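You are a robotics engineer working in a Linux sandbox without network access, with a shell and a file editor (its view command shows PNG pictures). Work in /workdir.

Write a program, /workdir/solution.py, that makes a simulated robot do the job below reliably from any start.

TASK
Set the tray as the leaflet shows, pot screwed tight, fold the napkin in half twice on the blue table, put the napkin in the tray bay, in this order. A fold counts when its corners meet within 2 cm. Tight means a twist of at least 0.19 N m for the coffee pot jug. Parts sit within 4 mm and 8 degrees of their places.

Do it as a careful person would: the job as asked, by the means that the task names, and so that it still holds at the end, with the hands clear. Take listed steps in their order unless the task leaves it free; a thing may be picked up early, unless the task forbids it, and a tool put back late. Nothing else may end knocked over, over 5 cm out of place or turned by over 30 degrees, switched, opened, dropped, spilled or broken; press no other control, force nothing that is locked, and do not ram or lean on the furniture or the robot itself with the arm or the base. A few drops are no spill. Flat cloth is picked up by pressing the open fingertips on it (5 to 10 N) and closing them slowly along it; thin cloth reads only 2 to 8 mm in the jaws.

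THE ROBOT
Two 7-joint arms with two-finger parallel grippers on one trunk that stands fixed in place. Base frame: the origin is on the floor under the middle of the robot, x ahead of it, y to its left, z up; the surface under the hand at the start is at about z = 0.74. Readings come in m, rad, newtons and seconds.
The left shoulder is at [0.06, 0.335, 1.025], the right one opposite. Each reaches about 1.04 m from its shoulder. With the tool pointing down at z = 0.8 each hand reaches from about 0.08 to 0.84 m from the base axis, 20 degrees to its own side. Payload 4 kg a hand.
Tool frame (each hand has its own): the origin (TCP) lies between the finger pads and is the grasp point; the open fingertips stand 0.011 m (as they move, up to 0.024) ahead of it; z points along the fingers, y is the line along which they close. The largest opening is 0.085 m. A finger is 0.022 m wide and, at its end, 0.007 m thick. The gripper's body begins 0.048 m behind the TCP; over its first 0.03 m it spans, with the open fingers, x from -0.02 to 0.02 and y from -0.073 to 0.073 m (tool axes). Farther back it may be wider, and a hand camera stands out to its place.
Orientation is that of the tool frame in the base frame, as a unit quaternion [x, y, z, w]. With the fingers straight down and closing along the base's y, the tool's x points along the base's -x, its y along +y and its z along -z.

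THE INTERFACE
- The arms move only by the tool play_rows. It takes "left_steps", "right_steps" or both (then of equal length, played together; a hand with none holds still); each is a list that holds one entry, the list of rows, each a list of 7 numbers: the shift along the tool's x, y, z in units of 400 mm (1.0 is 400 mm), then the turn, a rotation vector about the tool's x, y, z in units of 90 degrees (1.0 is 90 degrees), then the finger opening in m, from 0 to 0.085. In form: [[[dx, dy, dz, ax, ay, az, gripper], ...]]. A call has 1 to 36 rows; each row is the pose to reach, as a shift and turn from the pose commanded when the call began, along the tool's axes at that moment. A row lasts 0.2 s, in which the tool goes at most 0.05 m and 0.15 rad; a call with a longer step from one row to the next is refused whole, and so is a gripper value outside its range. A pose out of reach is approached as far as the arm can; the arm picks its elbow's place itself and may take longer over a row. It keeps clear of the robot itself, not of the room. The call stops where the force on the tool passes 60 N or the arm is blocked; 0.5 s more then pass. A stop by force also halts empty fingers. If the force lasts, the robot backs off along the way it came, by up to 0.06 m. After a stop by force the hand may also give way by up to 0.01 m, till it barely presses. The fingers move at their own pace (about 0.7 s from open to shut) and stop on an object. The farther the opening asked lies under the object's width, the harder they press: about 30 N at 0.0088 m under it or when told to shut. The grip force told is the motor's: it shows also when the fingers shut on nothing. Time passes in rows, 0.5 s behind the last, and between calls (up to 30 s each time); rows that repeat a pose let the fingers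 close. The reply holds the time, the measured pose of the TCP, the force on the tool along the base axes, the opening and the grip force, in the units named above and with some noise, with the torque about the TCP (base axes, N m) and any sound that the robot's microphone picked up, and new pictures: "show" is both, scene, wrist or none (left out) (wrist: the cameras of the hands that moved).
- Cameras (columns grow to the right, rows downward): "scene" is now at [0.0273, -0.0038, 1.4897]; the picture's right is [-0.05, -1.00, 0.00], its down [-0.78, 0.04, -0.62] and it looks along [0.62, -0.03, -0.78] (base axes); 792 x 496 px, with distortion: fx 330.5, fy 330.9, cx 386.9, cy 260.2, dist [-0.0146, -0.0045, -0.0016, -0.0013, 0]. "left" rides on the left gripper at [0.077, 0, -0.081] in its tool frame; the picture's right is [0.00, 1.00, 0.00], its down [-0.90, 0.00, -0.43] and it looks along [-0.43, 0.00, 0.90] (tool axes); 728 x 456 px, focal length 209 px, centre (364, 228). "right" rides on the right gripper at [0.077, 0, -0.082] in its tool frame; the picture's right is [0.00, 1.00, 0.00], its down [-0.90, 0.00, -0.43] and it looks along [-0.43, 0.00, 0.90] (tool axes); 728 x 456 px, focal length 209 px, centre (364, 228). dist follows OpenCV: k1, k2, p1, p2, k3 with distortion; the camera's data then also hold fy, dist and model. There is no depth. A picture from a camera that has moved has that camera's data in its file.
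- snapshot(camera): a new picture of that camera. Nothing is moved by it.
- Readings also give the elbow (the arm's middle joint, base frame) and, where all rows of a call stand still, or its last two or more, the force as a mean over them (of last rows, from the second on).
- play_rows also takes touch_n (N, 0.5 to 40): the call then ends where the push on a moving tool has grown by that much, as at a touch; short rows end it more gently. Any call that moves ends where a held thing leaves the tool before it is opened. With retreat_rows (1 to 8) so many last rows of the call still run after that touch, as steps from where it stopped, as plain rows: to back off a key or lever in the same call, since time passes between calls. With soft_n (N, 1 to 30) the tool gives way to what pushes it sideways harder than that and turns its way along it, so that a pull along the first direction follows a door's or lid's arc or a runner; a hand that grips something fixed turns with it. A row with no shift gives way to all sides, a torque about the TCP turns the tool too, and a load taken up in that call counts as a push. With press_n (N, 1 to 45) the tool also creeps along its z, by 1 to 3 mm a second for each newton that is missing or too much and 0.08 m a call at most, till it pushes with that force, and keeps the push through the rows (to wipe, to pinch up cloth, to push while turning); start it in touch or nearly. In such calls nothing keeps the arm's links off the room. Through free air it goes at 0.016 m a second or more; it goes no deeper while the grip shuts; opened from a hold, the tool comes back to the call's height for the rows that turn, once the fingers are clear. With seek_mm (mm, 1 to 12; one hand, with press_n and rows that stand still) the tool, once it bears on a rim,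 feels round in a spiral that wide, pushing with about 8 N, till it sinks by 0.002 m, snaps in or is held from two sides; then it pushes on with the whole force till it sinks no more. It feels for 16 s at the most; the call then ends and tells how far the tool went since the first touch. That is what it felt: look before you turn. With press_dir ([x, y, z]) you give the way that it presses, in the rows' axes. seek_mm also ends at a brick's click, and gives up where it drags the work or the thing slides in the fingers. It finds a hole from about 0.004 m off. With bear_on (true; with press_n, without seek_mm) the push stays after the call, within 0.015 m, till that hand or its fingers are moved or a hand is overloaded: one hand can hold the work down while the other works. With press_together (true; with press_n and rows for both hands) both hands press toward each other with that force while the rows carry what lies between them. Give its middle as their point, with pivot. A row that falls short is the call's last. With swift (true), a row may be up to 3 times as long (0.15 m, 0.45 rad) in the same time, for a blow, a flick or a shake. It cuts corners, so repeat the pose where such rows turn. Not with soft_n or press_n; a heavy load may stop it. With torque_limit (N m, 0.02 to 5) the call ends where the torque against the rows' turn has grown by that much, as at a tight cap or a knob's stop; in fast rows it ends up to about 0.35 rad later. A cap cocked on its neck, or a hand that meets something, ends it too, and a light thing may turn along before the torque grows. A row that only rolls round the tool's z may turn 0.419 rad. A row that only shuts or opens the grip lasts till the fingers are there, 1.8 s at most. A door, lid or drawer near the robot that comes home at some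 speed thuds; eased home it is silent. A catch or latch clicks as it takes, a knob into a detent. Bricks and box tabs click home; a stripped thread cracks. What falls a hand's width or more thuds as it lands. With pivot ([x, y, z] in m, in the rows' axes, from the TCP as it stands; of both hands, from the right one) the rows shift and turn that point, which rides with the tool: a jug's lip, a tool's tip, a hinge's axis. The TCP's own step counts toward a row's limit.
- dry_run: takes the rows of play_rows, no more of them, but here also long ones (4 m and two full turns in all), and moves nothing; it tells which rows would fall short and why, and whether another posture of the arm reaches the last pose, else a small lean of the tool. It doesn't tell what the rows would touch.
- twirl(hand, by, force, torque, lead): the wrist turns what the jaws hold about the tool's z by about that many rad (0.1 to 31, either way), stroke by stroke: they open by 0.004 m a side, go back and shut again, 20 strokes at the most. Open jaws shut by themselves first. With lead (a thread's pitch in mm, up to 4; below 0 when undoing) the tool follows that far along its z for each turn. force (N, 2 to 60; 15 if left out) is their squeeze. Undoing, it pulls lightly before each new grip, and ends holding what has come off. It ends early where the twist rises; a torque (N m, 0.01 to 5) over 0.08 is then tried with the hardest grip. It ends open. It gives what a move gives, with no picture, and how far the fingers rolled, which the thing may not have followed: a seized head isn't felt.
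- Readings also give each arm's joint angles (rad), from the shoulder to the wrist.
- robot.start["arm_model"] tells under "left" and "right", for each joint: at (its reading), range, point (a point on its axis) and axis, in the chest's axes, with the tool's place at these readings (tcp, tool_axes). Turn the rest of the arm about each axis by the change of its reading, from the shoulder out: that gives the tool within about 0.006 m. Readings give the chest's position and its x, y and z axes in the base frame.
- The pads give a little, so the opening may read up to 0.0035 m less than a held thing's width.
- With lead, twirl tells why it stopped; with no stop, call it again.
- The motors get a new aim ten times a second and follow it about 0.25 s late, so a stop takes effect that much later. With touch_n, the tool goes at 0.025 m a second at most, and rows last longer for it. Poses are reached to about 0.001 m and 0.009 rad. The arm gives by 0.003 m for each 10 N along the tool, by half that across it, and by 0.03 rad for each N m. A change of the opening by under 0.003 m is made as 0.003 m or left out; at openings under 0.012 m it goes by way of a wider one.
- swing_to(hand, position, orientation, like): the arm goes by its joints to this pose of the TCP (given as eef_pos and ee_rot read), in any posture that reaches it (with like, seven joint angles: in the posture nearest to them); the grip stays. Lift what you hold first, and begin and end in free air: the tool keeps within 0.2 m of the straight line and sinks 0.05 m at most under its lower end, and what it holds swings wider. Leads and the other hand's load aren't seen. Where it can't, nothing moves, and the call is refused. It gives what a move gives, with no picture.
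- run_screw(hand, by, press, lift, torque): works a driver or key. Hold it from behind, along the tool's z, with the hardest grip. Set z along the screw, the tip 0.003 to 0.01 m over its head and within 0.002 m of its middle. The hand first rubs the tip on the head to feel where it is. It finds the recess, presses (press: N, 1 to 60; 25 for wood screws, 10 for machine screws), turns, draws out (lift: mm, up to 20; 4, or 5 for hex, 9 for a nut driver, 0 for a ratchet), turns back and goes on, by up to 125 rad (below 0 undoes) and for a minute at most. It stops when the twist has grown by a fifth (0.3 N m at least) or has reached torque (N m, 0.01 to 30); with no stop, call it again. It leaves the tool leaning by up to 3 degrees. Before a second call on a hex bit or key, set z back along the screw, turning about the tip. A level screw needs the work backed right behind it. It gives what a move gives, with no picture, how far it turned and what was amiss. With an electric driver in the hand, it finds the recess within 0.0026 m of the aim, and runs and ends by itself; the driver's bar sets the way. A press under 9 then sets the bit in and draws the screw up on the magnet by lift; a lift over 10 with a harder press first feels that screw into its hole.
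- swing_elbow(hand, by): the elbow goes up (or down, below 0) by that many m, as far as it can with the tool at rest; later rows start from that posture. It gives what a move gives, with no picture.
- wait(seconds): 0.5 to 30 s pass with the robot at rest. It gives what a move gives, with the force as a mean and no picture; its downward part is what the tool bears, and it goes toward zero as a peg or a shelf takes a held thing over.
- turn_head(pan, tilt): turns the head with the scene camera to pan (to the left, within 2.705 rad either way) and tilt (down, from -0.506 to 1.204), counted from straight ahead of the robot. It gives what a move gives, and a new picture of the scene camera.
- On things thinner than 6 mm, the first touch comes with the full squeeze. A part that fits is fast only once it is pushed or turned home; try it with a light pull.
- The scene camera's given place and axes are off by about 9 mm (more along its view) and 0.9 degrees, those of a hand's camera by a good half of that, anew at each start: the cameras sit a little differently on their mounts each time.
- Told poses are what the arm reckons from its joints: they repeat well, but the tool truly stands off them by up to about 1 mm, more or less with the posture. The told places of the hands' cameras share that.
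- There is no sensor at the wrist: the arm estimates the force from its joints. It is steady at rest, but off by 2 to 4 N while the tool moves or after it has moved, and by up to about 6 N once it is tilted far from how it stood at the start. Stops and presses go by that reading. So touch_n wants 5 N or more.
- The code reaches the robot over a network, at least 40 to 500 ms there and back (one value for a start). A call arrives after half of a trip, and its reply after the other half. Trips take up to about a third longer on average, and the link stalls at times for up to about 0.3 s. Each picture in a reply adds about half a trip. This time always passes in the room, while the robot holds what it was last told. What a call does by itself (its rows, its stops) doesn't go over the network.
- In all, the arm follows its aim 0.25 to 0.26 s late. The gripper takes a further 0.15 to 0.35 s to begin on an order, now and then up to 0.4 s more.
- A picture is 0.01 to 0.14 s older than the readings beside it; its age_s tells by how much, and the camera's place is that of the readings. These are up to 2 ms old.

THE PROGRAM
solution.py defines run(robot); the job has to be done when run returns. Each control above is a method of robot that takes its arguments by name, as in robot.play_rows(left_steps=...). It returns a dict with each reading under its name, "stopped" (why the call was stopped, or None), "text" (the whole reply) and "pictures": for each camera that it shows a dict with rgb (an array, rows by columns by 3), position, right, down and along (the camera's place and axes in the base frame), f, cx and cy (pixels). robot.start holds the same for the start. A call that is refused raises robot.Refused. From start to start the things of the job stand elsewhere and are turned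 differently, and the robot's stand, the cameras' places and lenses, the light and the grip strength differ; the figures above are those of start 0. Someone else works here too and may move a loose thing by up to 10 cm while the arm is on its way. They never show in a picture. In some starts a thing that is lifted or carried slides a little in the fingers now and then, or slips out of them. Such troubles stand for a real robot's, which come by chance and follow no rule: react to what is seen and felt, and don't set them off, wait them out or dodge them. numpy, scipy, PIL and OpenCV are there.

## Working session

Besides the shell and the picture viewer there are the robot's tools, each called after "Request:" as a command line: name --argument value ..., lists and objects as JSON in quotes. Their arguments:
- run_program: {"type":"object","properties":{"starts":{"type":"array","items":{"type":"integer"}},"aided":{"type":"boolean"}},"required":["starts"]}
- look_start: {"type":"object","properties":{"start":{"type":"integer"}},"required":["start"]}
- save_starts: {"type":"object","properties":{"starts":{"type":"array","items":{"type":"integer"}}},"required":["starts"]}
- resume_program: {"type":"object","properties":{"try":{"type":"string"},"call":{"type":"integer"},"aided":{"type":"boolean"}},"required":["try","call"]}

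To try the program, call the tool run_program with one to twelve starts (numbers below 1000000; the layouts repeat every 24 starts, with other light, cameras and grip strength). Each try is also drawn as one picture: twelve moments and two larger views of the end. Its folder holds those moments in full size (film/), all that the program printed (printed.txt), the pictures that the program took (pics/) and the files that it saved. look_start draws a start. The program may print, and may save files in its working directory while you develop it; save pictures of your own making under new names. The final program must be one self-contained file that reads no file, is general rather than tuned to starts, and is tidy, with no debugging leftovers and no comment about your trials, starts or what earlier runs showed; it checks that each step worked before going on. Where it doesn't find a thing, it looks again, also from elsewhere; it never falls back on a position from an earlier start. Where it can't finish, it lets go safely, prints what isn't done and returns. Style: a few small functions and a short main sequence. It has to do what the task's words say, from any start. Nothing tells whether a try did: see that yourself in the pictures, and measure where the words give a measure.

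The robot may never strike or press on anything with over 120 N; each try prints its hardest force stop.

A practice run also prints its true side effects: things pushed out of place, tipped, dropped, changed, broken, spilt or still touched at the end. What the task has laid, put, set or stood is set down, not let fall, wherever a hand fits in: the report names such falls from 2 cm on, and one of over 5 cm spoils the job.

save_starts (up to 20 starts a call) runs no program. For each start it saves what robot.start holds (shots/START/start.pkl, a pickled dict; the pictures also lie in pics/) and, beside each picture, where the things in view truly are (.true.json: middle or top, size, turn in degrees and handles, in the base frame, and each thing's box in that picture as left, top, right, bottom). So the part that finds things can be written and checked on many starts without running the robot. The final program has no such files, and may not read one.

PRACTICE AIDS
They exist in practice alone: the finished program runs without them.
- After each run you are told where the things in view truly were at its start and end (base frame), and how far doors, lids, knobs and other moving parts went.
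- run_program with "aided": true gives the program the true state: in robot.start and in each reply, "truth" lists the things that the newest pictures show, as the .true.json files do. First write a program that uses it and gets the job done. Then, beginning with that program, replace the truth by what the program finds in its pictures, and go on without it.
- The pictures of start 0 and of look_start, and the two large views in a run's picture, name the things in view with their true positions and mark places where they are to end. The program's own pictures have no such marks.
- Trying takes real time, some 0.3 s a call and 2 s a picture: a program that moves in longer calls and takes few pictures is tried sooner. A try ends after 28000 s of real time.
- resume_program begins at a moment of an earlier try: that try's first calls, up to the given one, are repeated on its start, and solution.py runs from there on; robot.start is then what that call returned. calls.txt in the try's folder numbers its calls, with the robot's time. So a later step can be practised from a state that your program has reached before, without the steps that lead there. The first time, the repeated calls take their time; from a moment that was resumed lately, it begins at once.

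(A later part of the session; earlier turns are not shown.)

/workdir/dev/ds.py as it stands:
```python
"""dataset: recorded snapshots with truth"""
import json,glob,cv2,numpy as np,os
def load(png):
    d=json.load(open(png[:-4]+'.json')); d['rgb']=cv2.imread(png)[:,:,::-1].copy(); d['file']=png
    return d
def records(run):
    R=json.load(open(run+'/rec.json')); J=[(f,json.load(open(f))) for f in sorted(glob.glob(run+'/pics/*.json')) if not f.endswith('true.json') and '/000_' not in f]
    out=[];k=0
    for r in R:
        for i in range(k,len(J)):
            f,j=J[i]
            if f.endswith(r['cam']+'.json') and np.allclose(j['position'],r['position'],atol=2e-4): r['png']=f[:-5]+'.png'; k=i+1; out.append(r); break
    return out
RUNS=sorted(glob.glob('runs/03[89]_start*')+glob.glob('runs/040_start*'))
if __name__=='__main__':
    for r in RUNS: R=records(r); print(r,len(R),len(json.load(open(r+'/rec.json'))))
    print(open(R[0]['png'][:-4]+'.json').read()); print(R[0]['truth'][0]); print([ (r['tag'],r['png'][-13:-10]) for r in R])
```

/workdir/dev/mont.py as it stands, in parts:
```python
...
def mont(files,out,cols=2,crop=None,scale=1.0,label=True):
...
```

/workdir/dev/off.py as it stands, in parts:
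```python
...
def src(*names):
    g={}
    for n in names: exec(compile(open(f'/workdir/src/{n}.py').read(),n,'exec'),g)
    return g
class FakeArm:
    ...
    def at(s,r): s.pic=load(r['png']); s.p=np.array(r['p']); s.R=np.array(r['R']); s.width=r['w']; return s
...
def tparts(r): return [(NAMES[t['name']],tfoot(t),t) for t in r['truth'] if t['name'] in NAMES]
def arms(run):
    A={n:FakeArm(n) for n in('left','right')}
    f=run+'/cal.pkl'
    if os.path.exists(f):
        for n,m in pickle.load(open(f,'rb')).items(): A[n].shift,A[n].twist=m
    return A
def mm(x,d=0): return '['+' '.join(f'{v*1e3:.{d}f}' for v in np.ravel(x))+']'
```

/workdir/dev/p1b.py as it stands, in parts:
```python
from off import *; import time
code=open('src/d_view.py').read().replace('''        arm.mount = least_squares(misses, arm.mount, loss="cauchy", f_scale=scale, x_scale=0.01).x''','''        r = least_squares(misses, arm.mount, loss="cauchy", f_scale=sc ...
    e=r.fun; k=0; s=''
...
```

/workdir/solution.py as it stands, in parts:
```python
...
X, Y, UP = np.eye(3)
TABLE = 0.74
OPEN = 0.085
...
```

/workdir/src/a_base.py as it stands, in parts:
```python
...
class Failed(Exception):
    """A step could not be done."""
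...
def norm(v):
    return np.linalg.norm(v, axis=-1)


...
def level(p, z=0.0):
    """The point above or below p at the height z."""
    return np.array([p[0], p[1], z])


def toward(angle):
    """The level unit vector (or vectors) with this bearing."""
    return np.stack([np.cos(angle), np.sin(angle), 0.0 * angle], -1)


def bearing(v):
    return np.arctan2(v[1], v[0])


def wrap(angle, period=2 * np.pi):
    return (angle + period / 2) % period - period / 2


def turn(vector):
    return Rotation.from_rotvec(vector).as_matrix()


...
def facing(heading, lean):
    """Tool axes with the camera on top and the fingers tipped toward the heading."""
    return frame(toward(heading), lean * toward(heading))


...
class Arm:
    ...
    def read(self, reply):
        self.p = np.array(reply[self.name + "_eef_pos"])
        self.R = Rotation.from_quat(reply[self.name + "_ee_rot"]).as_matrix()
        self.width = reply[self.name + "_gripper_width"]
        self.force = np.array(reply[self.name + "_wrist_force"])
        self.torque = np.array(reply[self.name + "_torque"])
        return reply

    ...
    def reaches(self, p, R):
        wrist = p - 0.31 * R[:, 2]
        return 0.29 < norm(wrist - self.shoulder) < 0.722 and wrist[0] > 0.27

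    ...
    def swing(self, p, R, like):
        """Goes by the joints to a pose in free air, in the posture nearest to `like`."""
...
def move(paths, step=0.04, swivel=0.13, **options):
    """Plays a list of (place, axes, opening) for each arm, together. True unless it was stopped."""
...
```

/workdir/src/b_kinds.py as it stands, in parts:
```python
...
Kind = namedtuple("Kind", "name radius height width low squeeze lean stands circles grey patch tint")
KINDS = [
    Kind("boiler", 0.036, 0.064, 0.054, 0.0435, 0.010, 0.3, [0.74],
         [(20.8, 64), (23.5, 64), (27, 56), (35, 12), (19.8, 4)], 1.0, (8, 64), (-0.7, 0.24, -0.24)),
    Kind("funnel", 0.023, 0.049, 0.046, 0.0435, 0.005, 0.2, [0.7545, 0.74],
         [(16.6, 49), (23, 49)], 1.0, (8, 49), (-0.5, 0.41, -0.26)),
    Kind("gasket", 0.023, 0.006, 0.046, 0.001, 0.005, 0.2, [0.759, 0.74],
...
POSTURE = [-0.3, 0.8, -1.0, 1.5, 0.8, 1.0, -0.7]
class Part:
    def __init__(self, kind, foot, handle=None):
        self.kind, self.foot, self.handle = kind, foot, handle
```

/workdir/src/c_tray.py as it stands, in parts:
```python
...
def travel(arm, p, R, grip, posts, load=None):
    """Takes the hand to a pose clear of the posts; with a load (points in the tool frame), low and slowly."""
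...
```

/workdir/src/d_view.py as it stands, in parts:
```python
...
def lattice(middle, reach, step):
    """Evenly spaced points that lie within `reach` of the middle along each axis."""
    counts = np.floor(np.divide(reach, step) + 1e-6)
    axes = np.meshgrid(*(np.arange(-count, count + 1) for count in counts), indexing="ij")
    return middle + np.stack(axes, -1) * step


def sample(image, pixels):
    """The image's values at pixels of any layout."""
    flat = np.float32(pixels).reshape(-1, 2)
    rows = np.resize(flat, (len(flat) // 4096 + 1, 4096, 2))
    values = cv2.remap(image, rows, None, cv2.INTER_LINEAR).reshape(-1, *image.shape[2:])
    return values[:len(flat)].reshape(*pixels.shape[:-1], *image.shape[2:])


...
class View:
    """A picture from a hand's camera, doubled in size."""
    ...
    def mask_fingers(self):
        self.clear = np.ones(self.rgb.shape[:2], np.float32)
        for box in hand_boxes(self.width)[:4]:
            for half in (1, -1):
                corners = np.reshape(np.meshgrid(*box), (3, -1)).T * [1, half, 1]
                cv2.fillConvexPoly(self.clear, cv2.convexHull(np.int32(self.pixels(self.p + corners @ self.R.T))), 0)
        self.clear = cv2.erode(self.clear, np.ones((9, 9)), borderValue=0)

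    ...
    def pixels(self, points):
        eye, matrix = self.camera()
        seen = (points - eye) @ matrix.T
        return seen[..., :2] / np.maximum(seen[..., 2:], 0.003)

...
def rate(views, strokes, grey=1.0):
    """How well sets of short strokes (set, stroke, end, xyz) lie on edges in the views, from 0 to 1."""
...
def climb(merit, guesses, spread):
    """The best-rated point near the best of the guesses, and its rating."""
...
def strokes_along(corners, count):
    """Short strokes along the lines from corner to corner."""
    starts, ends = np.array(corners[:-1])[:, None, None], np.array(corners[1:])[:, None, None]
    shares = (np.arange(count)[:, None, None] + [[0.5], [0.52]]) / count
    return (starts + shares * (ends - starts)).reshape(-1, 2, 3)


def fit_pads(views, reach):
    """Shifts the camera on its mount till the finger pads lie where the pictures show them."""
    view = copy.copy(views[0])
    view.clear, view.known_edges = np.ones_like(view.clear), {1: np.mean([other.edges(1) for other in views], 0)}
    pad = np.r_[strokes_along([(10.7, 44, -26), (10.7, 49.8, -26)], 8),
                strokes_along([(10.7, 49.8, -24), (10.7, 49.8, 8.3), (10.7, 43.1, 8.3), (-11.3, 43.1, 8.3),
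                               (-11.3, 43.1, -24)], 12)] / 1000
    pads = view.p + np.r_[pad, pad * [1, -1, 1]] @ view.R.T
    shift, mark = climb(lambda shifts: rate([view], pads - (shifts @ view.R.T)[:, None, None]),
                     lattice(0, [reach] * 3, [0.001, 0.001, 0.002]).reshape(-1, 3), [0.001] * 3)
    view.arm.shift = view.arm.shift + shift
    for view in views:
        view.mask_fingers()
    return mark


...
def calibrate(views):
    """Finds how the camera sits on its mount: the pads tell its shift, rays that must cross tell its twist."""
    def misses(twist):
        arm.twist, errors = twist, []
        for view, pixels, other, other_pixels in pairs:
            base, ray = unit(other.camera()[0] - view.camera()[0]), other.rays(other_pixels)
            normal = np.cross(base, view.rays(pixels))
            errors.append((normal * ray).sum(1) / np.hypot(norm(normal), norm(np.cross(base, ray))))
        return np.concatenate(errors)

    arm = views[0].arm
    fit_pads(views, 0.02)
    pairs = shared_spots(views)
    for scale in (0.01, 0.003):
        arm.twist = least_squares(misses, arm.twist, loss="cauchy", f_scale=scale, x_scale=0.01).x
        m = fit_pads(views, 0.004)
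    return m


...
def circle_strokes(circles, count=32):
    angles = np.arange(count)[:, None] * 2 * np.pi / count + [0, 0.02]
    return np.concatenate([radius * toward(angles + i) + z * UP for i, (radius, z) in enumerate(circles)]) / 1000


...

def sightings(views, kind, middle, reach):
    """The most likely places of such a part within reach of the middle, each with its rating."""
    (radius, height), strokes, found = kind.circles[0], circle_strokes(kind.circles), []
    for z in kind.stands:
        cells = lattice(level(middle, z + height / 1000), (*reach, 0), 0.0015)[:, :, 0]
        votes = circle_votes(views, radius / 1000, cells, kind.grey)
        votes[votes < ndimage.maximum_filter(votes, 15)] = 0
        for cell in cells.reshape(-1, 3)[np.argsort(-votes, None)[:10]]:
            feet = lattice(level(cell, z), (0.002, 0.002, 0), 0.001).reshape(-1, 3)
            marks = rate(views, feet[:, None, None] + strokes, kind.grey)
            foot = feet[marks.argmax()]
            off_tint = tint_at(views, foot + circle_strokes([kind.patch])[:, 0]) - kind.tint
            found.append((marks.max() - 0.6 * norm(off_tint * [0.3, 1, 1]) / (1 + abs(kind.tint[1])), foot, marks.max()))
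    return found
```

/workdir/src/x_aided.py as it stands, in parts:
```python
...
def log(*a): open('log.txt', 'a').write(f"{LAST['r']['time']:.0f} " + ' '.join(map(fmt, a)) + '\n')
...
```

View /workdir/v/m.png

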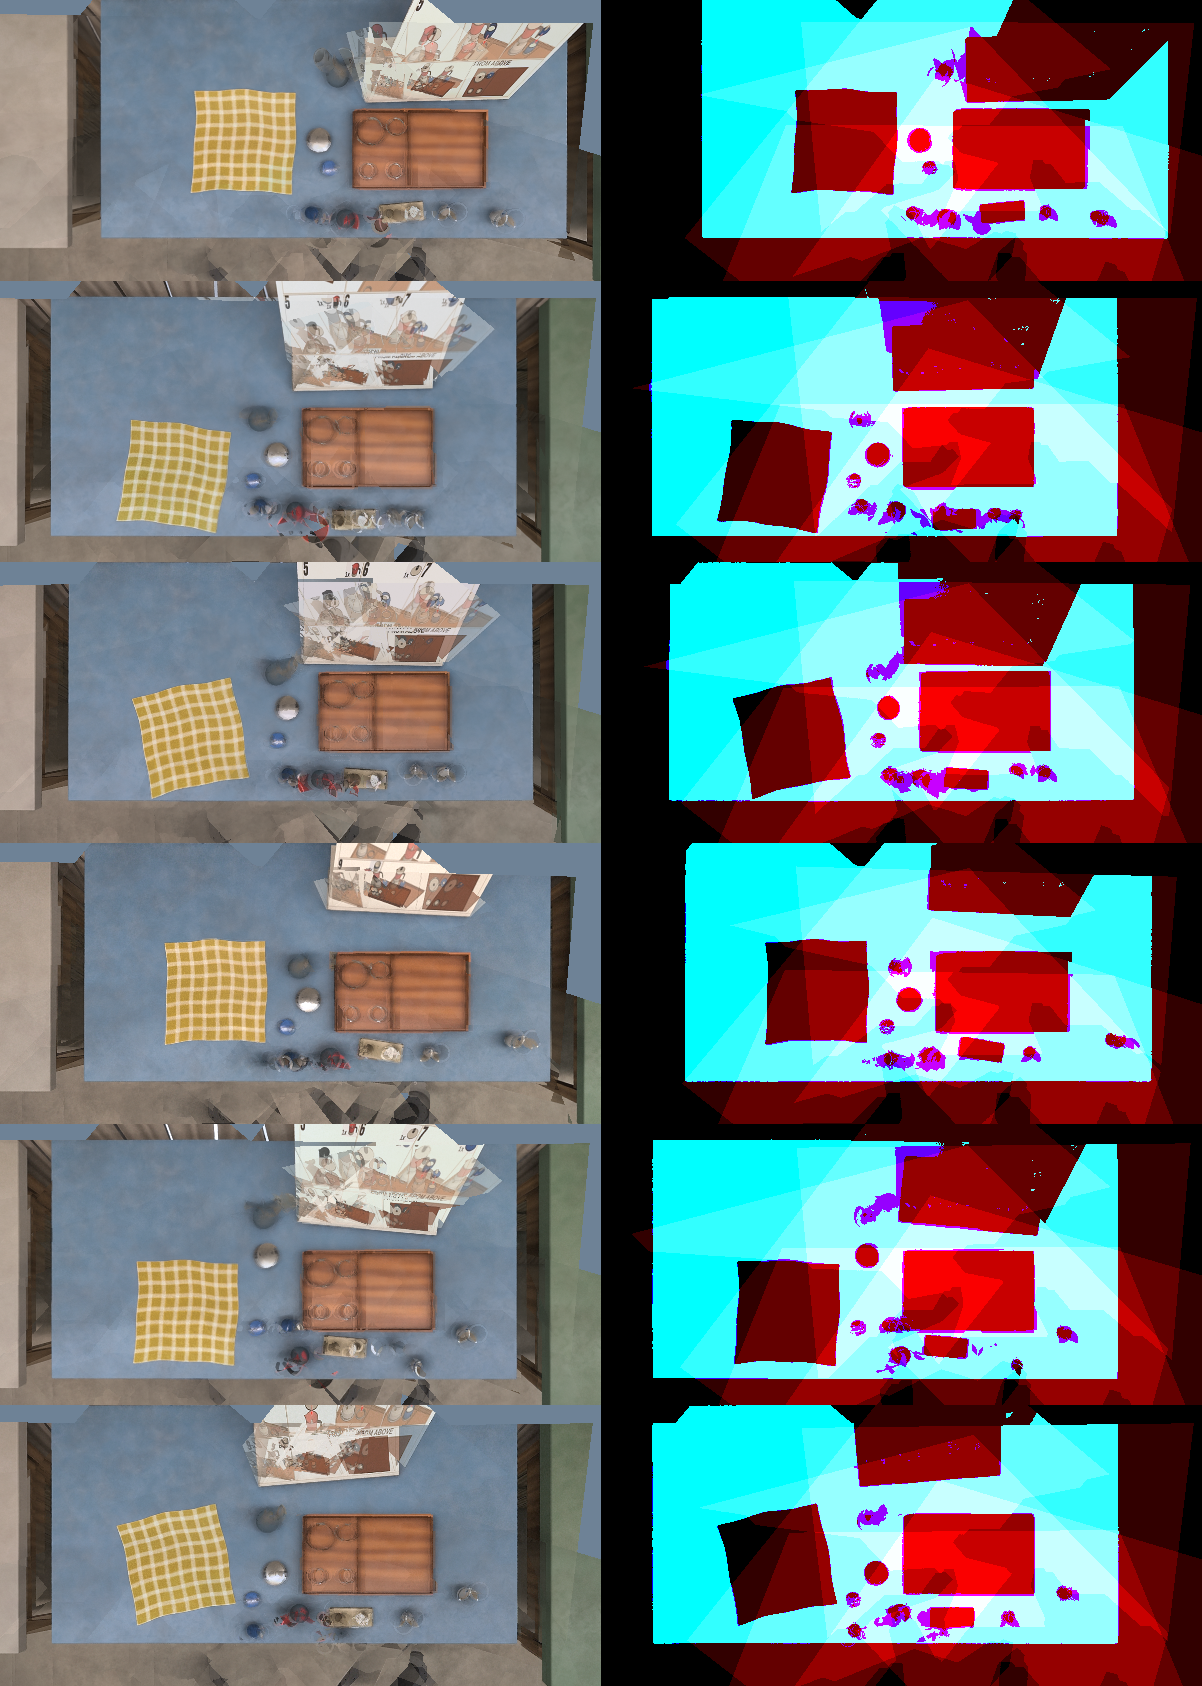

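```bash
cd /workdir; cp -r src src_old1
python - <<'E'
import re
s=open('src/d_view.py').read()
s=s.replace("""    shift, mark = climb(lambda shifts""","""    shift, _ = climb(lambda shifts""").replace("""        view.mask_fingers()
    return mark
""","""        view.mask_fingers()
""").replace("""        m = fit_pads(views, 0.004)
    return m
""","""        fit_pads(views, 0.004)
""").replace(", foot, marks.max()))",", foot))")
s=s.replace("def sightings(views, kind, middle, reach):","def sightings(views, kind, middle, reach, stands):").replace("for z in kind.stands:","for z in stands:")
s=s.rstrip()+'''


def fit(views, strokes, origin, reach, grey=1.0, heading=0.0, doubt=0.0):
    """Shifts and turns strokes from the origin till they lie best on edges: their place, turn vector and rating.

    The strokes and the reach (three shifts, three turns) count in axes turned to the heading.
    """
    def merit(poses):
        points = origin + (poses[:, None, :3] + strokes.reshape(-1, 3) @ turn(-poses[:, 3:])) @ axes
        return rate(views, points.reshape(len(poses), -1, 2, 3), grey) - doubt * abs(poses) @ [2, 2, 1, 0.2, 0.2, 0]

    axes, steps = turn(-heading * UP), np.repeat([0.001, 0.02], 3)
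    pose, mark = climb(merit, lattice(0, reach, steps).reshape(-1, 6), 0.8 * np.minimum(steps, reach))
    return origin + pose[:3] @ axes, pose[3:] @ axes, mark


def tint_map(views, cells):
    return np.nan_to_num(np.nanmedian([view.tints(cells) for view in views], 0))


def alike(tints, tint, within):
    return norm((tints - tint) * [0.25, 1, 1]) < within


def largest_patch(mask):
    labels, count = ndimage.label(mask)
    return labels == 1 + np.argmax(np.bincount(labels.ravel(), minlength=2)[1:])


'''
open('src/d_view.py','w').write(s)
s=open('src/b_kinds.py').read()
a=s.index('RINGS = '); b=s.index('POSTURE')
s=s[:a]+'''STAND = Kind("funnel stand", 0.018, 0.039, 0, 0, 0, 0, [0.74], [(16.1, 39), (10.2, 39)], 1.0, (13, 39), (0.32, 0.23, -0.28))

# The tray's rings (x, y from its middle, inner and outer radius, in mm): the pot's, the bowl's and the cups'.
RINGS = np.array([(52.5, 138, 37, 42), (66, 63, 22.7, 26.4), (-61.5, 148, 19.7, 24), (-61.5, 68, 19.7, 24)])
TRAY_FLOOR, TRAY_TINT = 0.7455, (-0.17, 0.59, -0.47)
HEADINGS = np.radians(np.arange(-110, 111, 10))
# Where the left and the right hand first look from: place, heading and lean.
SURVEY = np.array([
    [(0.45, 0.45, 1.00, 0.3, 0.25), (0.45, -0.55, 1.00, -0.3, 0.1)],
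    [(0.45, 0.35, 1.00, -0.9, 0.1), (0.43, -0.33, 1.00, 0.2, 0.1)],
    [(0.50, 0.45, 0.97, 0.8, 0.2), (0.45, -0.10, 1.00, 0.0, 0.15)],
    [(0.62, 0.42, 0.98, 0.0, 0.5), (0.62, -0.05, 0.98, 0.9, 0.45)],
    [(0.62, 0.25, 0.98, -0.7, 0.45), (0.64, -0.28, 0.95, 0.0, 0.5)],
    [(0.42, 0.55, 1.00, 0.3, 0.1), (0.58, -0.40, 0.97, -0.8, 0.2)],
])
'''+s[b:]
s=s.replace('''    def __init__(self, kind, foot, handle=None):
        self.kind, self.foot, self.handle = kind, foot, handle
''','''    """A part: the middle of its foot, its tilt as a turn vector and, for the jug, the bearing of its handle."""

    def __init__(self, kind, foot):
        self.kind, self.foot, self.tilt, self.handle = kind, foot, np.zeros(3), None
''')
open('src/b_kinds.py','w').write(s)
E
cat > src/e_table.py <<'E'
# ---------------------------------------------------------------- what stands on the table

def tray_strokes():
    rings = [circle_strokes([(inner, 5.7), (outer, 5.7)], 24) + [x / 1000, y / 1000, 0] for x, y, inner, outer in RINGS]
    rims = [strokes_along([(x, y, 14.5), (-x, y, 14.5), (-x, -y, 14.5), (x, -y, 14.5), (x, y, 14.5)], 14) / 1000
            for x, y in ((114.5, 194.5), (109.5, 188.5))]
    return np.concatenate(rings + rims)


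def handle_strokes():
    sides = np.r_[strokes_along([(-35.5, 8.5, 70), (-46, 0, 70)], 6), strokes_along([(39, 5, 60), (60, 5, 60)], 8)]
    return np.r_[sides, sides * [1, -1, 1]] / 1000


def survey(left, right, offset):
    """Pictures of the whole table, the left and the right hand's by turns."""
    views = []
    for places in SURVEY:
        poses = {arm: [(place[:3] + offset, facing(*place[3:]), OPEN)] for arm, place in zip((left, right), places)}
        if views:
            move(poses)
        else:
            for arm, [(p, R, _)] in poses.items():
                arm.swing(p, R, POSTURE)
        views += [View(left), View(right)]
    return views


def look_around(arm, spot, posts, wide):
    """Pictures of a spot from three places above it."""
    heading, views = bearing(spot - arm.shoulder), []
    for aside in (-wide, wide, 0):
        aim = level(spot, TABLE) + aside * toward(heading + np.pi / 2)
        poses = [(aim - R @ [0.03, 0, 0.1 + wide], R) for R in (facing(heading, 0.1 * k) for k in range(10))]
        travel(arm, *next((pose for pose in poses if arm.reaches(*pose)), poses[0]), OPEN, posts)
        views.append(View(arm))
    return views


class Table:
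    """What is known of the things on the table."""

    def __init__(self, left, right):
        views = survey(left, right, 0)
        calibrate(views[::2])
        calibrate(views[1::2])
        if not self.take_stock(views):
            if not self.take_stock(views + survey(left, right, np.array([0.04, -0.04, -0.03]))):
                raise Failed("the tray or one of its parts is not to be seen")

    def take_stock(self, views):
        """Finds the tray, the parts, the table's front edge and what is in the way. True if all are there."""
        cells = lattice(np.array([0.7, -0.05, TABLE]), (0.4, 0.75, 0), 0.003)[:, :, 0]
        tints = np.array([view.tints(cells) for view in views])
        usual, bare = np.nanmedian(tints, 0), alike(tints, 0, 0.15).any(0)
        if not (self.find_tray(views[1::2], cells[largest_patch(alike(usual, TRAY_TINT, 0.2))])
                and self.find_parts(views[1::2])):
            return False
        self.edge = np.median(cells[largest_patch(bare).argmax(0), 0, 0][abs(cells[0, :, 1] - 0.1) < 0.35]) - 0.0015
        tall = ndimage.binary_opening(~bare & ~(usual[..., 2] < -0.6), np.ones((25, 25)))
        tall &= (cells[..., 0] > self.tray[0] + 0.135) & (abs(cells[..., 1] - self.tray[1]) < 0.3)
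        self.fixed = [(x, y, 0.01, 1.0) for x, y, _ in cells[::7, ::7][tall[::7, ::7]]]
        funnel, gasket = self.parts[1:3]
        stand = funnel.foot if funnel.foot[2] > 0.75 else max(
            sightings(views[1::2], STAND, gasket.foot, (0.09, 0.09), STAND.stands),
            key=lambda seen: seen[0] - 10 * abs(norm((seen[1] - gasket.foot)[:2]) - 0.07))[1]
        self.fixed += [(*stand[:2], STAND.radius, TABLE + STAND.height), (*gasket.foot[:2], 0.015, gasket.foot[2])]
        return True

    def find_tray(self, views, wood):
        if len(wood) < 3000:
            return False
        middle, sides, angle = cv2.minAreaRect(np.float32(wood[:, :2]))
        heading = np.radians(angle) + (np.pi / 2 if sides[0] > sides[1] else 0)
        marks = []
        for self.heading in (heading, heading + np.pi):
            self.tray = level(middle, TRAY_FLOOR)
            marks.append((self.fit_tray(views, 0.012, 0.02), self.heading, self.tray))
        mark, self.heading, self.tray = max(marks, key=lambda seen: seen[0])
        return mark > 0.2

    def fit_tray(self, views, reach, swivel):
        place, spin, mark = fit(views, tray_strokes(), self.tray, (reach, reach, 0, 0, 0, swivel), 1, self.heading)
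        if mark > 0.15:
            self.tray, self.heading = place, self.heading + spin[2]
        return mark

    def find_parts(self, views):
        seen = [(mark, foot, kind) for kind in KINDS
                for mark, foot in sightings(views, kind, np.array([0.68, -0.2, 0]), (0.32, 0.58), kind.stands)]
        wanted, parts = KINDS + KINDS[-1:], []
        for mark, foot, kind in sorted(seen, key=lambda sighting: -sighting[0]):
            if mark > 0.13 and kind in wanted and all(norm((foot - part.foot)[:2]) > 0.04 for part in parts):
                wanted.remove(kind)
                parts.append(Part(kind, foot))
                self.fit_part(views, parts[-1], 0.002, 0)
        self.parts = sorted(parts, key=lambda part: (KINDS.index(part.kind), -part.foot[1]))
        return not wanted

    def fit_part(self, views, part, reach, rise):
        """Sets the part's place right by the views. False if they do not show it near there."""
        kind = part.kind
        foot, _, mark = fit(views, circle_strokes(kind.circles), part.foot, (reach, reach, rise, 0, 0, 0), kind.grey,
                            doubt=1)
        log('  fit', kind.name, mark)
        if mark < 0.2:
            return False
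        part.foot = foot
        if kind.name == "jug":
            part.handle = fit(views, handle_strokes(), foot, (0, 0, 0, 0, 0, np.pi), kind.grey)[1][2]
        return True

    def find(self, arm, part, reach=0.008, rise=0):
        """Looks at the part from where the hand is, or else around. Returns how far off it was thought to be."""
        before = part.foot
        if not self.fit_part([View(arm)], part, reach, rise):
            self.search(arm, part, part.foot)
        return norm(part.foot - before)

    def search(self, arm, part, spot):
        """Looks for the part around a spot."""
        others, views = [other.foot for other in self.parts if other is not part], []
        for wide in (0.1, 0.2):
            views += look_around(arm, spot, self.posts(), wide)
            stands = [*part.kind.stands, TRAY_FLOOR, part.foot[2]]
            seen = [(mark, foot) for mark, foot in sightings(views, part.kind, spot, (wide + 0.04,) * 2, stands)
                    if norm(np.subtract(others, foot) * [1, 1, 3]).min() > 0.012]
            mark, foot = max(seen, key=lambda sighting: sighting[0])
            log('  search', part.kind.name, mark, foot)
            if mark > 0.1:
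                part.foot = foot
                if self.fit_part(views, part, 0.003, 0.005):
                    return
        raise Failed(f"the {part.kind.name} is not to be seen")

    def find_held(self, arm, part):
        """Sees how the part lies in the fingers, and where the tray is. False if it is not there."""
        kind, views, heading = part.kind, [View(arm)], bearing(arm.R[:, 0])
        top, axis = kind.height * UP, turn(part.tilt)
        strokes = (circle_strokes(kind.circles) - top) @ axis.T @ turn(heading * UP)
        upright, _, _ = fit(views, strokes, part.foot + axis @ top - 0.006 * UP, (0.008, 0.002, 0.013, 0, 0, 0),
                            kind.grey, heading, doubt=0.5)
        place, spin, mark = fit(views, strokes, upright, (0.0009, 0.0009, 0.0009, 0.2, 0.3, 0), kind.grey, heading, 1)
        if norm(spin) > 0.045:
            upright, axis = place, turn(spin) @ axis
        part.foot, part.tilt = upright - axis @ top, np.cross(UP, axis @ UP)
        log('  held', kind.name, mark, spin, 'tray', self.fit_tray(views, 0.004, 0.002))
        return mark > 0.2

    def ring(self, number):
        return self.on_tray(*RINGS[number, :2] / 1000)

    def on_tray(self, x, y):
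        return self.tray + turn(self.heading * UP) @ [x, y, 0]

    def posts(self, but=None):
        """All that a hand must keep clear of, as upright posts (x, y, radius, top); but for one part and its stack."""
        walls = strokes_along([(112, 27), (112, 192), (-112, 192), (-112, 27), (112, 27), (112, -192), (-112, -192),
                               (-112, 27)], 8)[:, 0] / 1000
        posts = self.fixed + [(*self.on_tray(x, y)[:2], 0.012, 0.76) for x, y in walls]
        for part in self.parts:
            if but is None or norm((part.foot - but.foot)[:2]) > 0.01:
                top = part.foot[2] + part.kind.height
                posts.append((*part.foot[:2], part.kind.radius, top))
                if part.handle is not None:
                    posts += [(*(part.foot + r * toward(part.handle))[:2], 0.009, top) for r in (-0.038, 0.045, 0.058)]
        return np.array(posts)


E
sed -i 's/    return (starts + shares \* (ends - starts)).reshape(-1, 2, 3)/    return np.concatenate(starts + shares * (ends - starts))/' src/d_view.py
cat > dev/q2.py <<'E'
from off import *; import time
G=src('a_base','b_kinds','c_tray','d_view','e_table'); G['log']=lambda *a:None; globals().update(G)
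for run in RUNS[4+int(sys.argv[1])::2]:
    A=arms(run); R=[r for r in records(run) if r['tag']=='survey']; P={}; TT={}
    for r in R:
        for n,f,t in tparts(r): P[n,round(f[0],2),round(f[1],2)]=f,t
        for t in r['truth']: TT[t['name']]=t
    V=[View(A[r['cam']].at(r)) for r in R]; t0=time.time(); T=Table.__new__(Table); ok=T.take_stock(V); s=f"{run[5:]} {ok} {time.time()-t0:.0f}s"
    tr=np.array(TT['coffee tray']['centre']); s+=f" tray{mm((T.tray-tr)[:2],1)} {np.degrees(wrap(T.heading)):.1f}"
    if ok:
        s+=f" edge{mm(T.edge-tr[0]+.255,1)}"; t=TT['funnel rest']; c=np.array(t['centre'])-0.035*toward(np.radians(t['yaw'])); s+=f" stand{mm(np.array(T.fixed[-2][:2])-c[:2])} wall{mm(np.array(T.fixed[:-2])[:,0].min()-tr[0])}{len(T.fixed)}"
    for p in T.parts:
        f,t=min([v for k,v in P.items() if k[0]==p.kind.name],key=lambda v:norm(v[0]-p.foot)); s+=f" {p.kind.name[:3]}{mm(p.foot-f)}"
        if p.handle is not None: s+=f"h{np.degrees(wrap(p.handle-np.radians(t['yaw']))):.0f}"
    print(s,flush=True)
E
export OMP_NUM_THREADS=1 OPENBLAS_NUM_THREADS=1; (timeout 550 python dev/q2.py 0 > v/o0.txt 2>&1 & timeout 550 python dev/q2.py 1 > v/o1.txt 2>&1; wait); cat v/o0.txt v/o1.txt
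```

```text
039_start0 True 8s tray[-0.1 0.4] 0.0 edge[-9.5] stand[0 0] wall[211]120 boi[1 2 0] fun[0 0 -0] gas[0 0 0] jug[1 0 0]h1 pot[0 1 0] sug[0 1 0] bow[0 1 0] cup[1 1 0] cup[1 0 0]
039_start13 True 8s tray[-1.4 -1.2] -0.0 edge[-9.5] stand[-1 -1] wall[211]113 boi[-1 -1 0] fun[-1 -0 -0] gas[-1 -1 0] jug[-1 -1 0]h1 pot[-1 -1 0] sug[-0 -2 0] bow[-1 -1 0] cup[-1 -1 0] cup[-0 -0 0]
039_start3 True 7s tray[0.1 -0.5] -0.0 edge[-9.5] stand[0 -0] wall[169]208 boi[2 1 0] fun[-0 -1 -0] gas[-0 -1 0] jug[1 -1 0]h1 pot[0 -0 0] sug[0 1 0] bow[1 1 0] cup[1 -1 0] cup[0 -4 0]
040_start1 True 7s tray[-1.5 1.3] 0.1 edge[-10.5] stand[-1 1] wall[156]199 boi[-1 2 0] fun[-1 1 -0] gas[-2 1 0] jug[-2 1 0]h-0 pot[-2 1 0] sug[-2 1 0] bow[-2 2 0] cup[-1 0 0] cup[0 1 0]
040_start12 True 8s tray[-1.4 -0.4] 0.1 edge[-9.5] stand[-1 -0] wall[253]80 boi[-1 -1 0] fun[-0 -0 -0] gas[-1 -0 0] jug[-0 -0 0]h-0 pot[-1 -1 0] sug[-1 -1 0] bow[-1 -0 0] cup[-1 -1 0] cup[-0 -0 0]
040_start15 True 7s tray[-0.3 -1.0] 0.0 edge[-7.5] stand[1 -1] wall[198]200 boi[1 -1 0] fun[0 -1 -0] gas[1 -1 0] jug[1 -1 0]h1 pot[1 -1 0] sug[-0 -1 0] bow[1 -1 0] cup[0 -1 0] cup[1 -1 0]
040_start17 True 7s tray[0.7 -0.7] -0.1 edge[-10.5] stand[2 0] wall[240]194 boi[2 0 0] fun[1 0 -0] gas[1 -0 0] jug[2 1 0]h-0 pot[2 -0 0] sug[3 -1 0] bow[2 -1 0] cup[1 0 0] cup[0 0 0]
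040_start5 True 8s tray[-0.4 0.2] 0.0 edge[-8.5] stand[1 -1] wall[185]285 boi[0 0 0] fun[0 -1 -0] gas[0 0 0] jug[2 -1 0]h-1 pot[-0 0 0] sug[0 1 0] bow[-1 0 0] cup[-0 0 0] cup[0 -0 0]
040_start7 True 8s tray[-0.7 -1.6] 0.0 edge[-7.5] stand[0 -1] wall[240]148 boi[-0 -2 0] fun[0 -1 -1] gas[0 -1 0] jug[0 -2 0]h0 pot[0 -1 0] sug[0 -1 0] bow[-0 -2 0] cup[0 -1 0] cup[-0 -2 0]
039_start10 True 8s tray[0.3 -0.9] -0.1 edge[-7.5] stand[1 -1] wall[156]246 boi[1 -1 0] fun[1 -1 -0] gas[1 -1 0] jug[1 -0 0]h-0 pot[1 -1 0] sug[1 -0 0] bow[2 -1 0] cup[1 -0 0] cup[0 4 0]
039_start2 True 8s tray[-0.6 0.1] -0.1 edge[-8.5] stand[-0 1] wall[185]212 boi[1 0 0] fun[0 1 -1] gas[-0 1 0] jug[1 0 0]h0 pot[0 0 0] sug[-0 2 0] bow[0 2 0] cup[0 1 0] cup[0 -0 0]
039_start9 True 7s tray[-0.4 0.1] -0.0 edge[-10.5] stand[-0 1] wall[177]237 boi[0 1 0] fun[-0 -0 -1] gas[-0 0 0] jug[1 1 0]h0 pot[-0 -0 0] sug[0 1 0] bow[0 1 0] cup[-1 -0 0] cup[0 0 0]
040_start11 True 7s tray[0.4 -0.7] -0.1 edge[-10.5] stand[0 -0] wall[240]191 boi[1 0 0] fun[2 0 -1] gas[0 0 0] jug[2 0 0]h0 pot[1 -0 0] sug[2 1 0] bow[1 1 0] cup[1 -1 0] cup[-0 -1 0]
040_start14 True 8s tray[0.0 -0.4] -0.0 edge[-10.5] stand[0 -1] wall[198]235 boi[0 -1 0] fun[0 -1 -0] gas[1 -0 0] jug[1 -0 0]h0 pot[1 -0 0] sug[1 -1 0] bow[1 -0 0] cup[1 0 0] cup[1 -0 0]
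040_start16 True 7s tray[-1.5 -1.1] 0.0 edge[-8.5] stand[-0 -1] wall[206]222 boi[-2 -3 0] fun[-1 -1 -1] gas[-1 -0 0] jug[-0 -2 0]h-0 pot[-2 -2 0] sug[-1 -2 0] bow[-1 -2 0] cup[-1 -1 0] cup[-1 -0 0]
040_start4 True 7s tray[-0.8 -0.3] -0.2 edge[-8.5] stand[-1 0] wall[206]197 boi[0 -1 0] fun[1 0 -1] gas[-1 0 0] jug[0 0 0]h-1 pot[0 0 0] sug[-0 1 0] bow[1 1 0] cup[-0 0 0] cup[-1 -0 0]
040_start6 True 8s tray[-1.1 -0.4] -0.0 edge[-10.5] stand[-1 -1] wall[177]243 boi[0 -0 0] fun[-1 -1 -1] gas[-1 -1 0] jug[1 -1 0]h-1 pot[-1 -1 0] sug[-1 1 0] bow[-1 -1 0] cup[-1 0 0] cup[-1 -0 0]
040_start8 True 8s tray[-1.0 -0.4] 0.0 edge[-10.5] stand[-0 -0] wall[219]198 boi[-1 -0 0] fun[0 -1 -0] gas[-0 -0 0] jug[1 -1 0]h0 pot[-0 -0 0] sug[-1 1 0] bow[0 0 0] cup[-1 -1 0] cup[-1 -0 0]
```

```bash
cd /workdir; python - <<'E'
import json,glob,numpy as np
for n in (0,1,2,3,19):
    T={}
    for f in glob.glob(f'shots/{n}/pics/*.true.json'):
        d=json.load(open(f)); d=d if isinstance(d,list) else d.get('things',d)
        for t in d: T.setdefault(t['name'],t)
    print(n,T['coffee tray']['centre'],T['blue table'],T['tray bay'])
E
rm -f v/m.png; cat > dev/q3.py <<'E'
from off import *
G=src('a_base','b_kinds','c_tray','d_view'); globals().update(G); ims=[]
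for run in RUNS[4:7]:
    A=arms(run); R=[r for r in records(run) if r['tag']=='survey']
    xe=[t for r in R for t in r['truth'] if t['name']=='coffee tray'][0]['centre'][0]-0.255
    for r in R[:4]:
        v=View(A[r['cam']].at(r)); cells=lattice(np.array([xe,r['p'][1]+0.12,TABLE]),(0.04,0.07,0),0.0005)[:,:,0]
        im=np.uint8(sample(v.rgb,v.pixels(cells)).clip(0,255))[::-1,::-1,::-1].copy(); im[80,::4]=(0,0,255); im[100,::8]=(0,255,0); ims.append(im)
mont(ims,'v/m.png',4)
E
python dev/q3.py
```

```text
0 [0.72, -0.25, 0.75] {'name': 'blue table', 'top': [0.815, 0.0, 0.74], 'size': [1.38, 0.7], 'yaw': -90.0} {'name': 'tray bay', 'top': [0.72, -0.332, 0.745], 'size': [0.21, 0.214], 'yaw': -90.0}
1 [0.67, -0.25, 0.75] {'name': 'blue table', 'top': [0.765, 0.0, 0.74], 'size': [1.38, 0.7], 'yaw': -90.0} {'name': 'tray bay', 'top': [0.67, -0.332, 0.745], 'size': [0.21, 0.214], 'yaw': -90.0}
2 [0.62, -0.2, 0.75] {'name': 'blue table', 'top': [0.715, 0.05, 0.74], 'size': [1.38, 0.7], 'yaw': -90.0} {'name': 'tray bay', 'top': [0.62, -0.282, 0.745], 'size': [0.21, 0.214], 'yaw': -90.0}
3 [0.72, -0.4, 0.75] {'name': 'blue table', 'top': [0.815, -0.15, 0.74], 'size': [1.38, 0.7], 'yaw': -90.0} {'name': 'tray bay', 'top': [0.72, -0.482, 0.745], 'size': [0.21, 0.214], 'yaw': -90.0}
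19 [0.67, -0.35, 0.75] {'name': 'blue table', 'top': [0.765, -0.1, 0.74], 'size': [1.38, 0.7], 'yaw': -90.0} {'name': 'tray bay', 'top': [0.67, -0.432, 0.745], 'size': [0.21, 0.214], 'yaw': -90.0}
```

View /workdir/v/m.png

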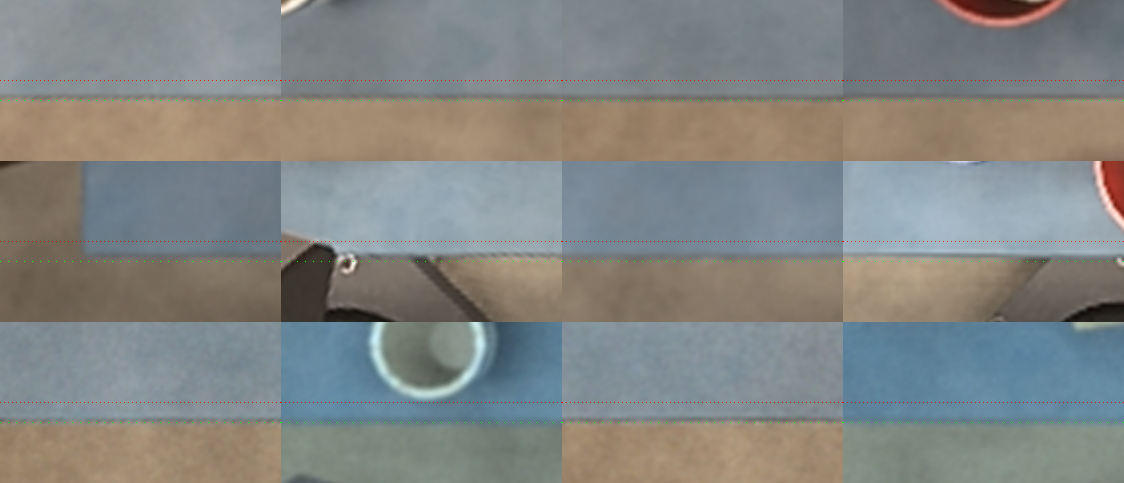

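```bash
cd /workdir
python - <<'E'
import glob,re,numpy as np,collections
H=collections.defaultdict(list);W=collections.defaultdict(list)
for f in glob.glob('runs/039_*/log.txt')+glob.glob('runs/040_*/log.txt'):
    for l in open(f):
        m=re.match(r'\d+ down (.*) high (\S+)',l)
        if m: H[m[1]].append(float(m[2]))
        m=re.match(r'\d+ grip (.*) lean (\S+) .* w (\S+)',l)
        if m: W[m[1]].append((float(m[2]),float(m[3])))
for k in H: print(k,np.round(np.sort(H[k])*1e3,1),'\n   w',np.round(np.percentile(np.array(W[k])[:,1],[0,50,100])*1e3,1),'lean',np.percentile(np.array(W[k])[:,0],[0,50,100]))
E
grep -h -E "stroke|pressed|handle" runs/039_start0/log.txt | tail -22; cat runs/039_start0/printed.txt; tail -5 runs/039_start0/calls.txt | cut -c1-200
```

```text
boiler [0.  0.1 0.2 0.4 0.5 0.7 0.9 0.9 1.  1.  1.1 1.2 1.2 1.3 1.4 2.  4.  4.3] 
   w [-0.8  0.4  1. ] lean [0.3 0.4 0.7]
funnel [-1.6 -0.4 -0.2  0.4  0.7  1.   1.1  1.9  2.2  2.3  2.3  2.8  2.9  3.1
  3.1  4.2  5.2  5.2] 
   w [-0.9 -0.   0.5] lean [0.2 0.2 0.2]
gasket [-3.2 -2.5 -1.5 -0.7 -0.6 -0.6 -0.5 -0.4 -0.3 -0.   0.   0.1  0.1  0.3
  0.4  0.7  0.8  1.1] 
   w [-2.8 -2.3 -1.9] lean [0.2 0.2 0.2]
jug [-4.5 -3.4 -3.1 -2.  -1.7 -1.4 -1.2 -0.5 -0.4 -0.4 -0.3 -0.2 -0.1 -0.1
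  0.1  0.4  0.4  0.5  1.8] 
   w [-5.5 -1.6 -0.1] lean [0.2 0.2 0.3]
pot lid [-2.8 -2.6 -2.2 -1.9 -1.7 -0.4 -0.2 -0.1  0.   0.5  0.7  0.8  0.8  0.8
  1.   1.2  1.3  8.7] 
   w [1.5 1.9 2.1] lean [0.2 0.2 0.4]
sugar bowl [-4.4 -0.7 -0.6 -0.   0.3  0.6  0.6  0.8  0.9  0.9  1.   1.2  3.7  4.2
  4.5  4.7  5.   5.3  5.4  6.1  6.5] 
   w [-2.  -0.9 -0.3] lean [0.3 0.3 0.9]
bowl lid [-3.8 -3.8 -3.5 -3.5 -3.1 -3.1 -2.5 -2.  -0.2 -0.1 -0.1  0.   0.1  0.2
  0.2  0.2  0.3  0.4  0.5  0.6] 
   w [-0.5 -0.1  0.1] lean [0.3 0.4 0.5]
cup [-2.4 -0.3  0.1  0.2  0.2  0.3  0.3  0.3  0.4  0.5  0.5  0.5  0.7  0.7
  0.7  0.7  0.7  0.7  0.7  0.7  0.7  0.8  0.8  0.8  0.9  1.   1.1  1.1
  1.1  1.2  1.3  1.3] 
   w [-2.7 -1.  -0.1] lean [0.3 0.3 0.3]
102   handle 70 70 boiler [-81.0] z 0.833
108   handle 70 70 boiler [-80.0] z 0.808
116 stroke 0.25 1.154 -1.7 True w 0.0729 F [0.8 0.6 2.3] T [-0.17 0.16 0.03]
126 stroke 0.25 0.3908 -0.9367 True w 0.0719 F [-0.1 -0.2 3.2] T [-0.1 0.14 0.14]
139 stroke 0.25 1.154 -1.7 True w 0.0729 F [0.5 -1.1 1.1] T [0.02 -0.03 -0.1]
152 stroke 0.25 0.9112 -1.457 True w 0.0719 F [0 -1.1 -0.4] T [0.09 0.05 0.07]
166 stroke 0.25 1.154 -1.7 True w 0.0729 F [0.6 -0.1 1.6] T [-0.1 -0.01 0.11]
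176 stroke 0.25 0.8765 -1.422 True w 0.0716 F [-1.7 -0.6 3.3] T [-0.19 -0.08 0.11]
189 stroke 0.25 1.154 -1.7 True w 0.0729 F [-0.9 -0.8 2.1] T [0.07 -0.07 0.17]
201 stroke 0.25 0.9112 -1.457 True w 0.0719 F [-1.1 0 2] T [-0.12 0.06 0.15]
211 stroke 0.25 1.154 -0.1929 True w 0.0729 F [1.1 0.5 -0.5] T [-0.14 0.1 0.08]
212   handle 87 87 boiler [-92.0] z 0.803
219 pressed [-1.5 -1.5 5.6] [0.03 0.16 0.19] [0.36 -0.35 -1.79] 0.0729
223 stroke 0.25 1.153 -0.85 True w 0.0719 F [-5.4 -1.3 16.9] T [-0.13 -0.04 0.58]
225   handle 38 36 boiler [-114.0] z 0.803
227   handle 36 36 boiler [-114.0] z 0.803
235 stroke 0.25 1.155 -0.6283 True w 0.0729 F [1.1 -0.4 -1] T [-0.22 0.1 0.16]
237   handle 0 1 boiler [-149.0] z 0.803
337   handle 1 1 boiler [-149.0] z 0.803
345 stroke 0.25 0.9113 -1.457 True w 0.0719 F [-0.6 -0.5 2.2] T [-0.03 -0.03 0.14]
355 stroke 0.25 1.154 -0.1311 True w 0.0729 F [-0.9 -1.1 2.8] T [0.21 0.04 0.24]
357   handle -90 -86 boiler [124.0] z 0.803
NOT OK [('right', array([-0.001, -0.001, -0.018]))] None [array([ 0.24,  1.04, -0.16,  0.75,  0.15,  1.11, -0.05])]
175 355.0 s play_rows
176 356.7 s play_rows
177 356.9 s snapshot
178 358.4 s play_rows
179 358.6 s snapshot
```

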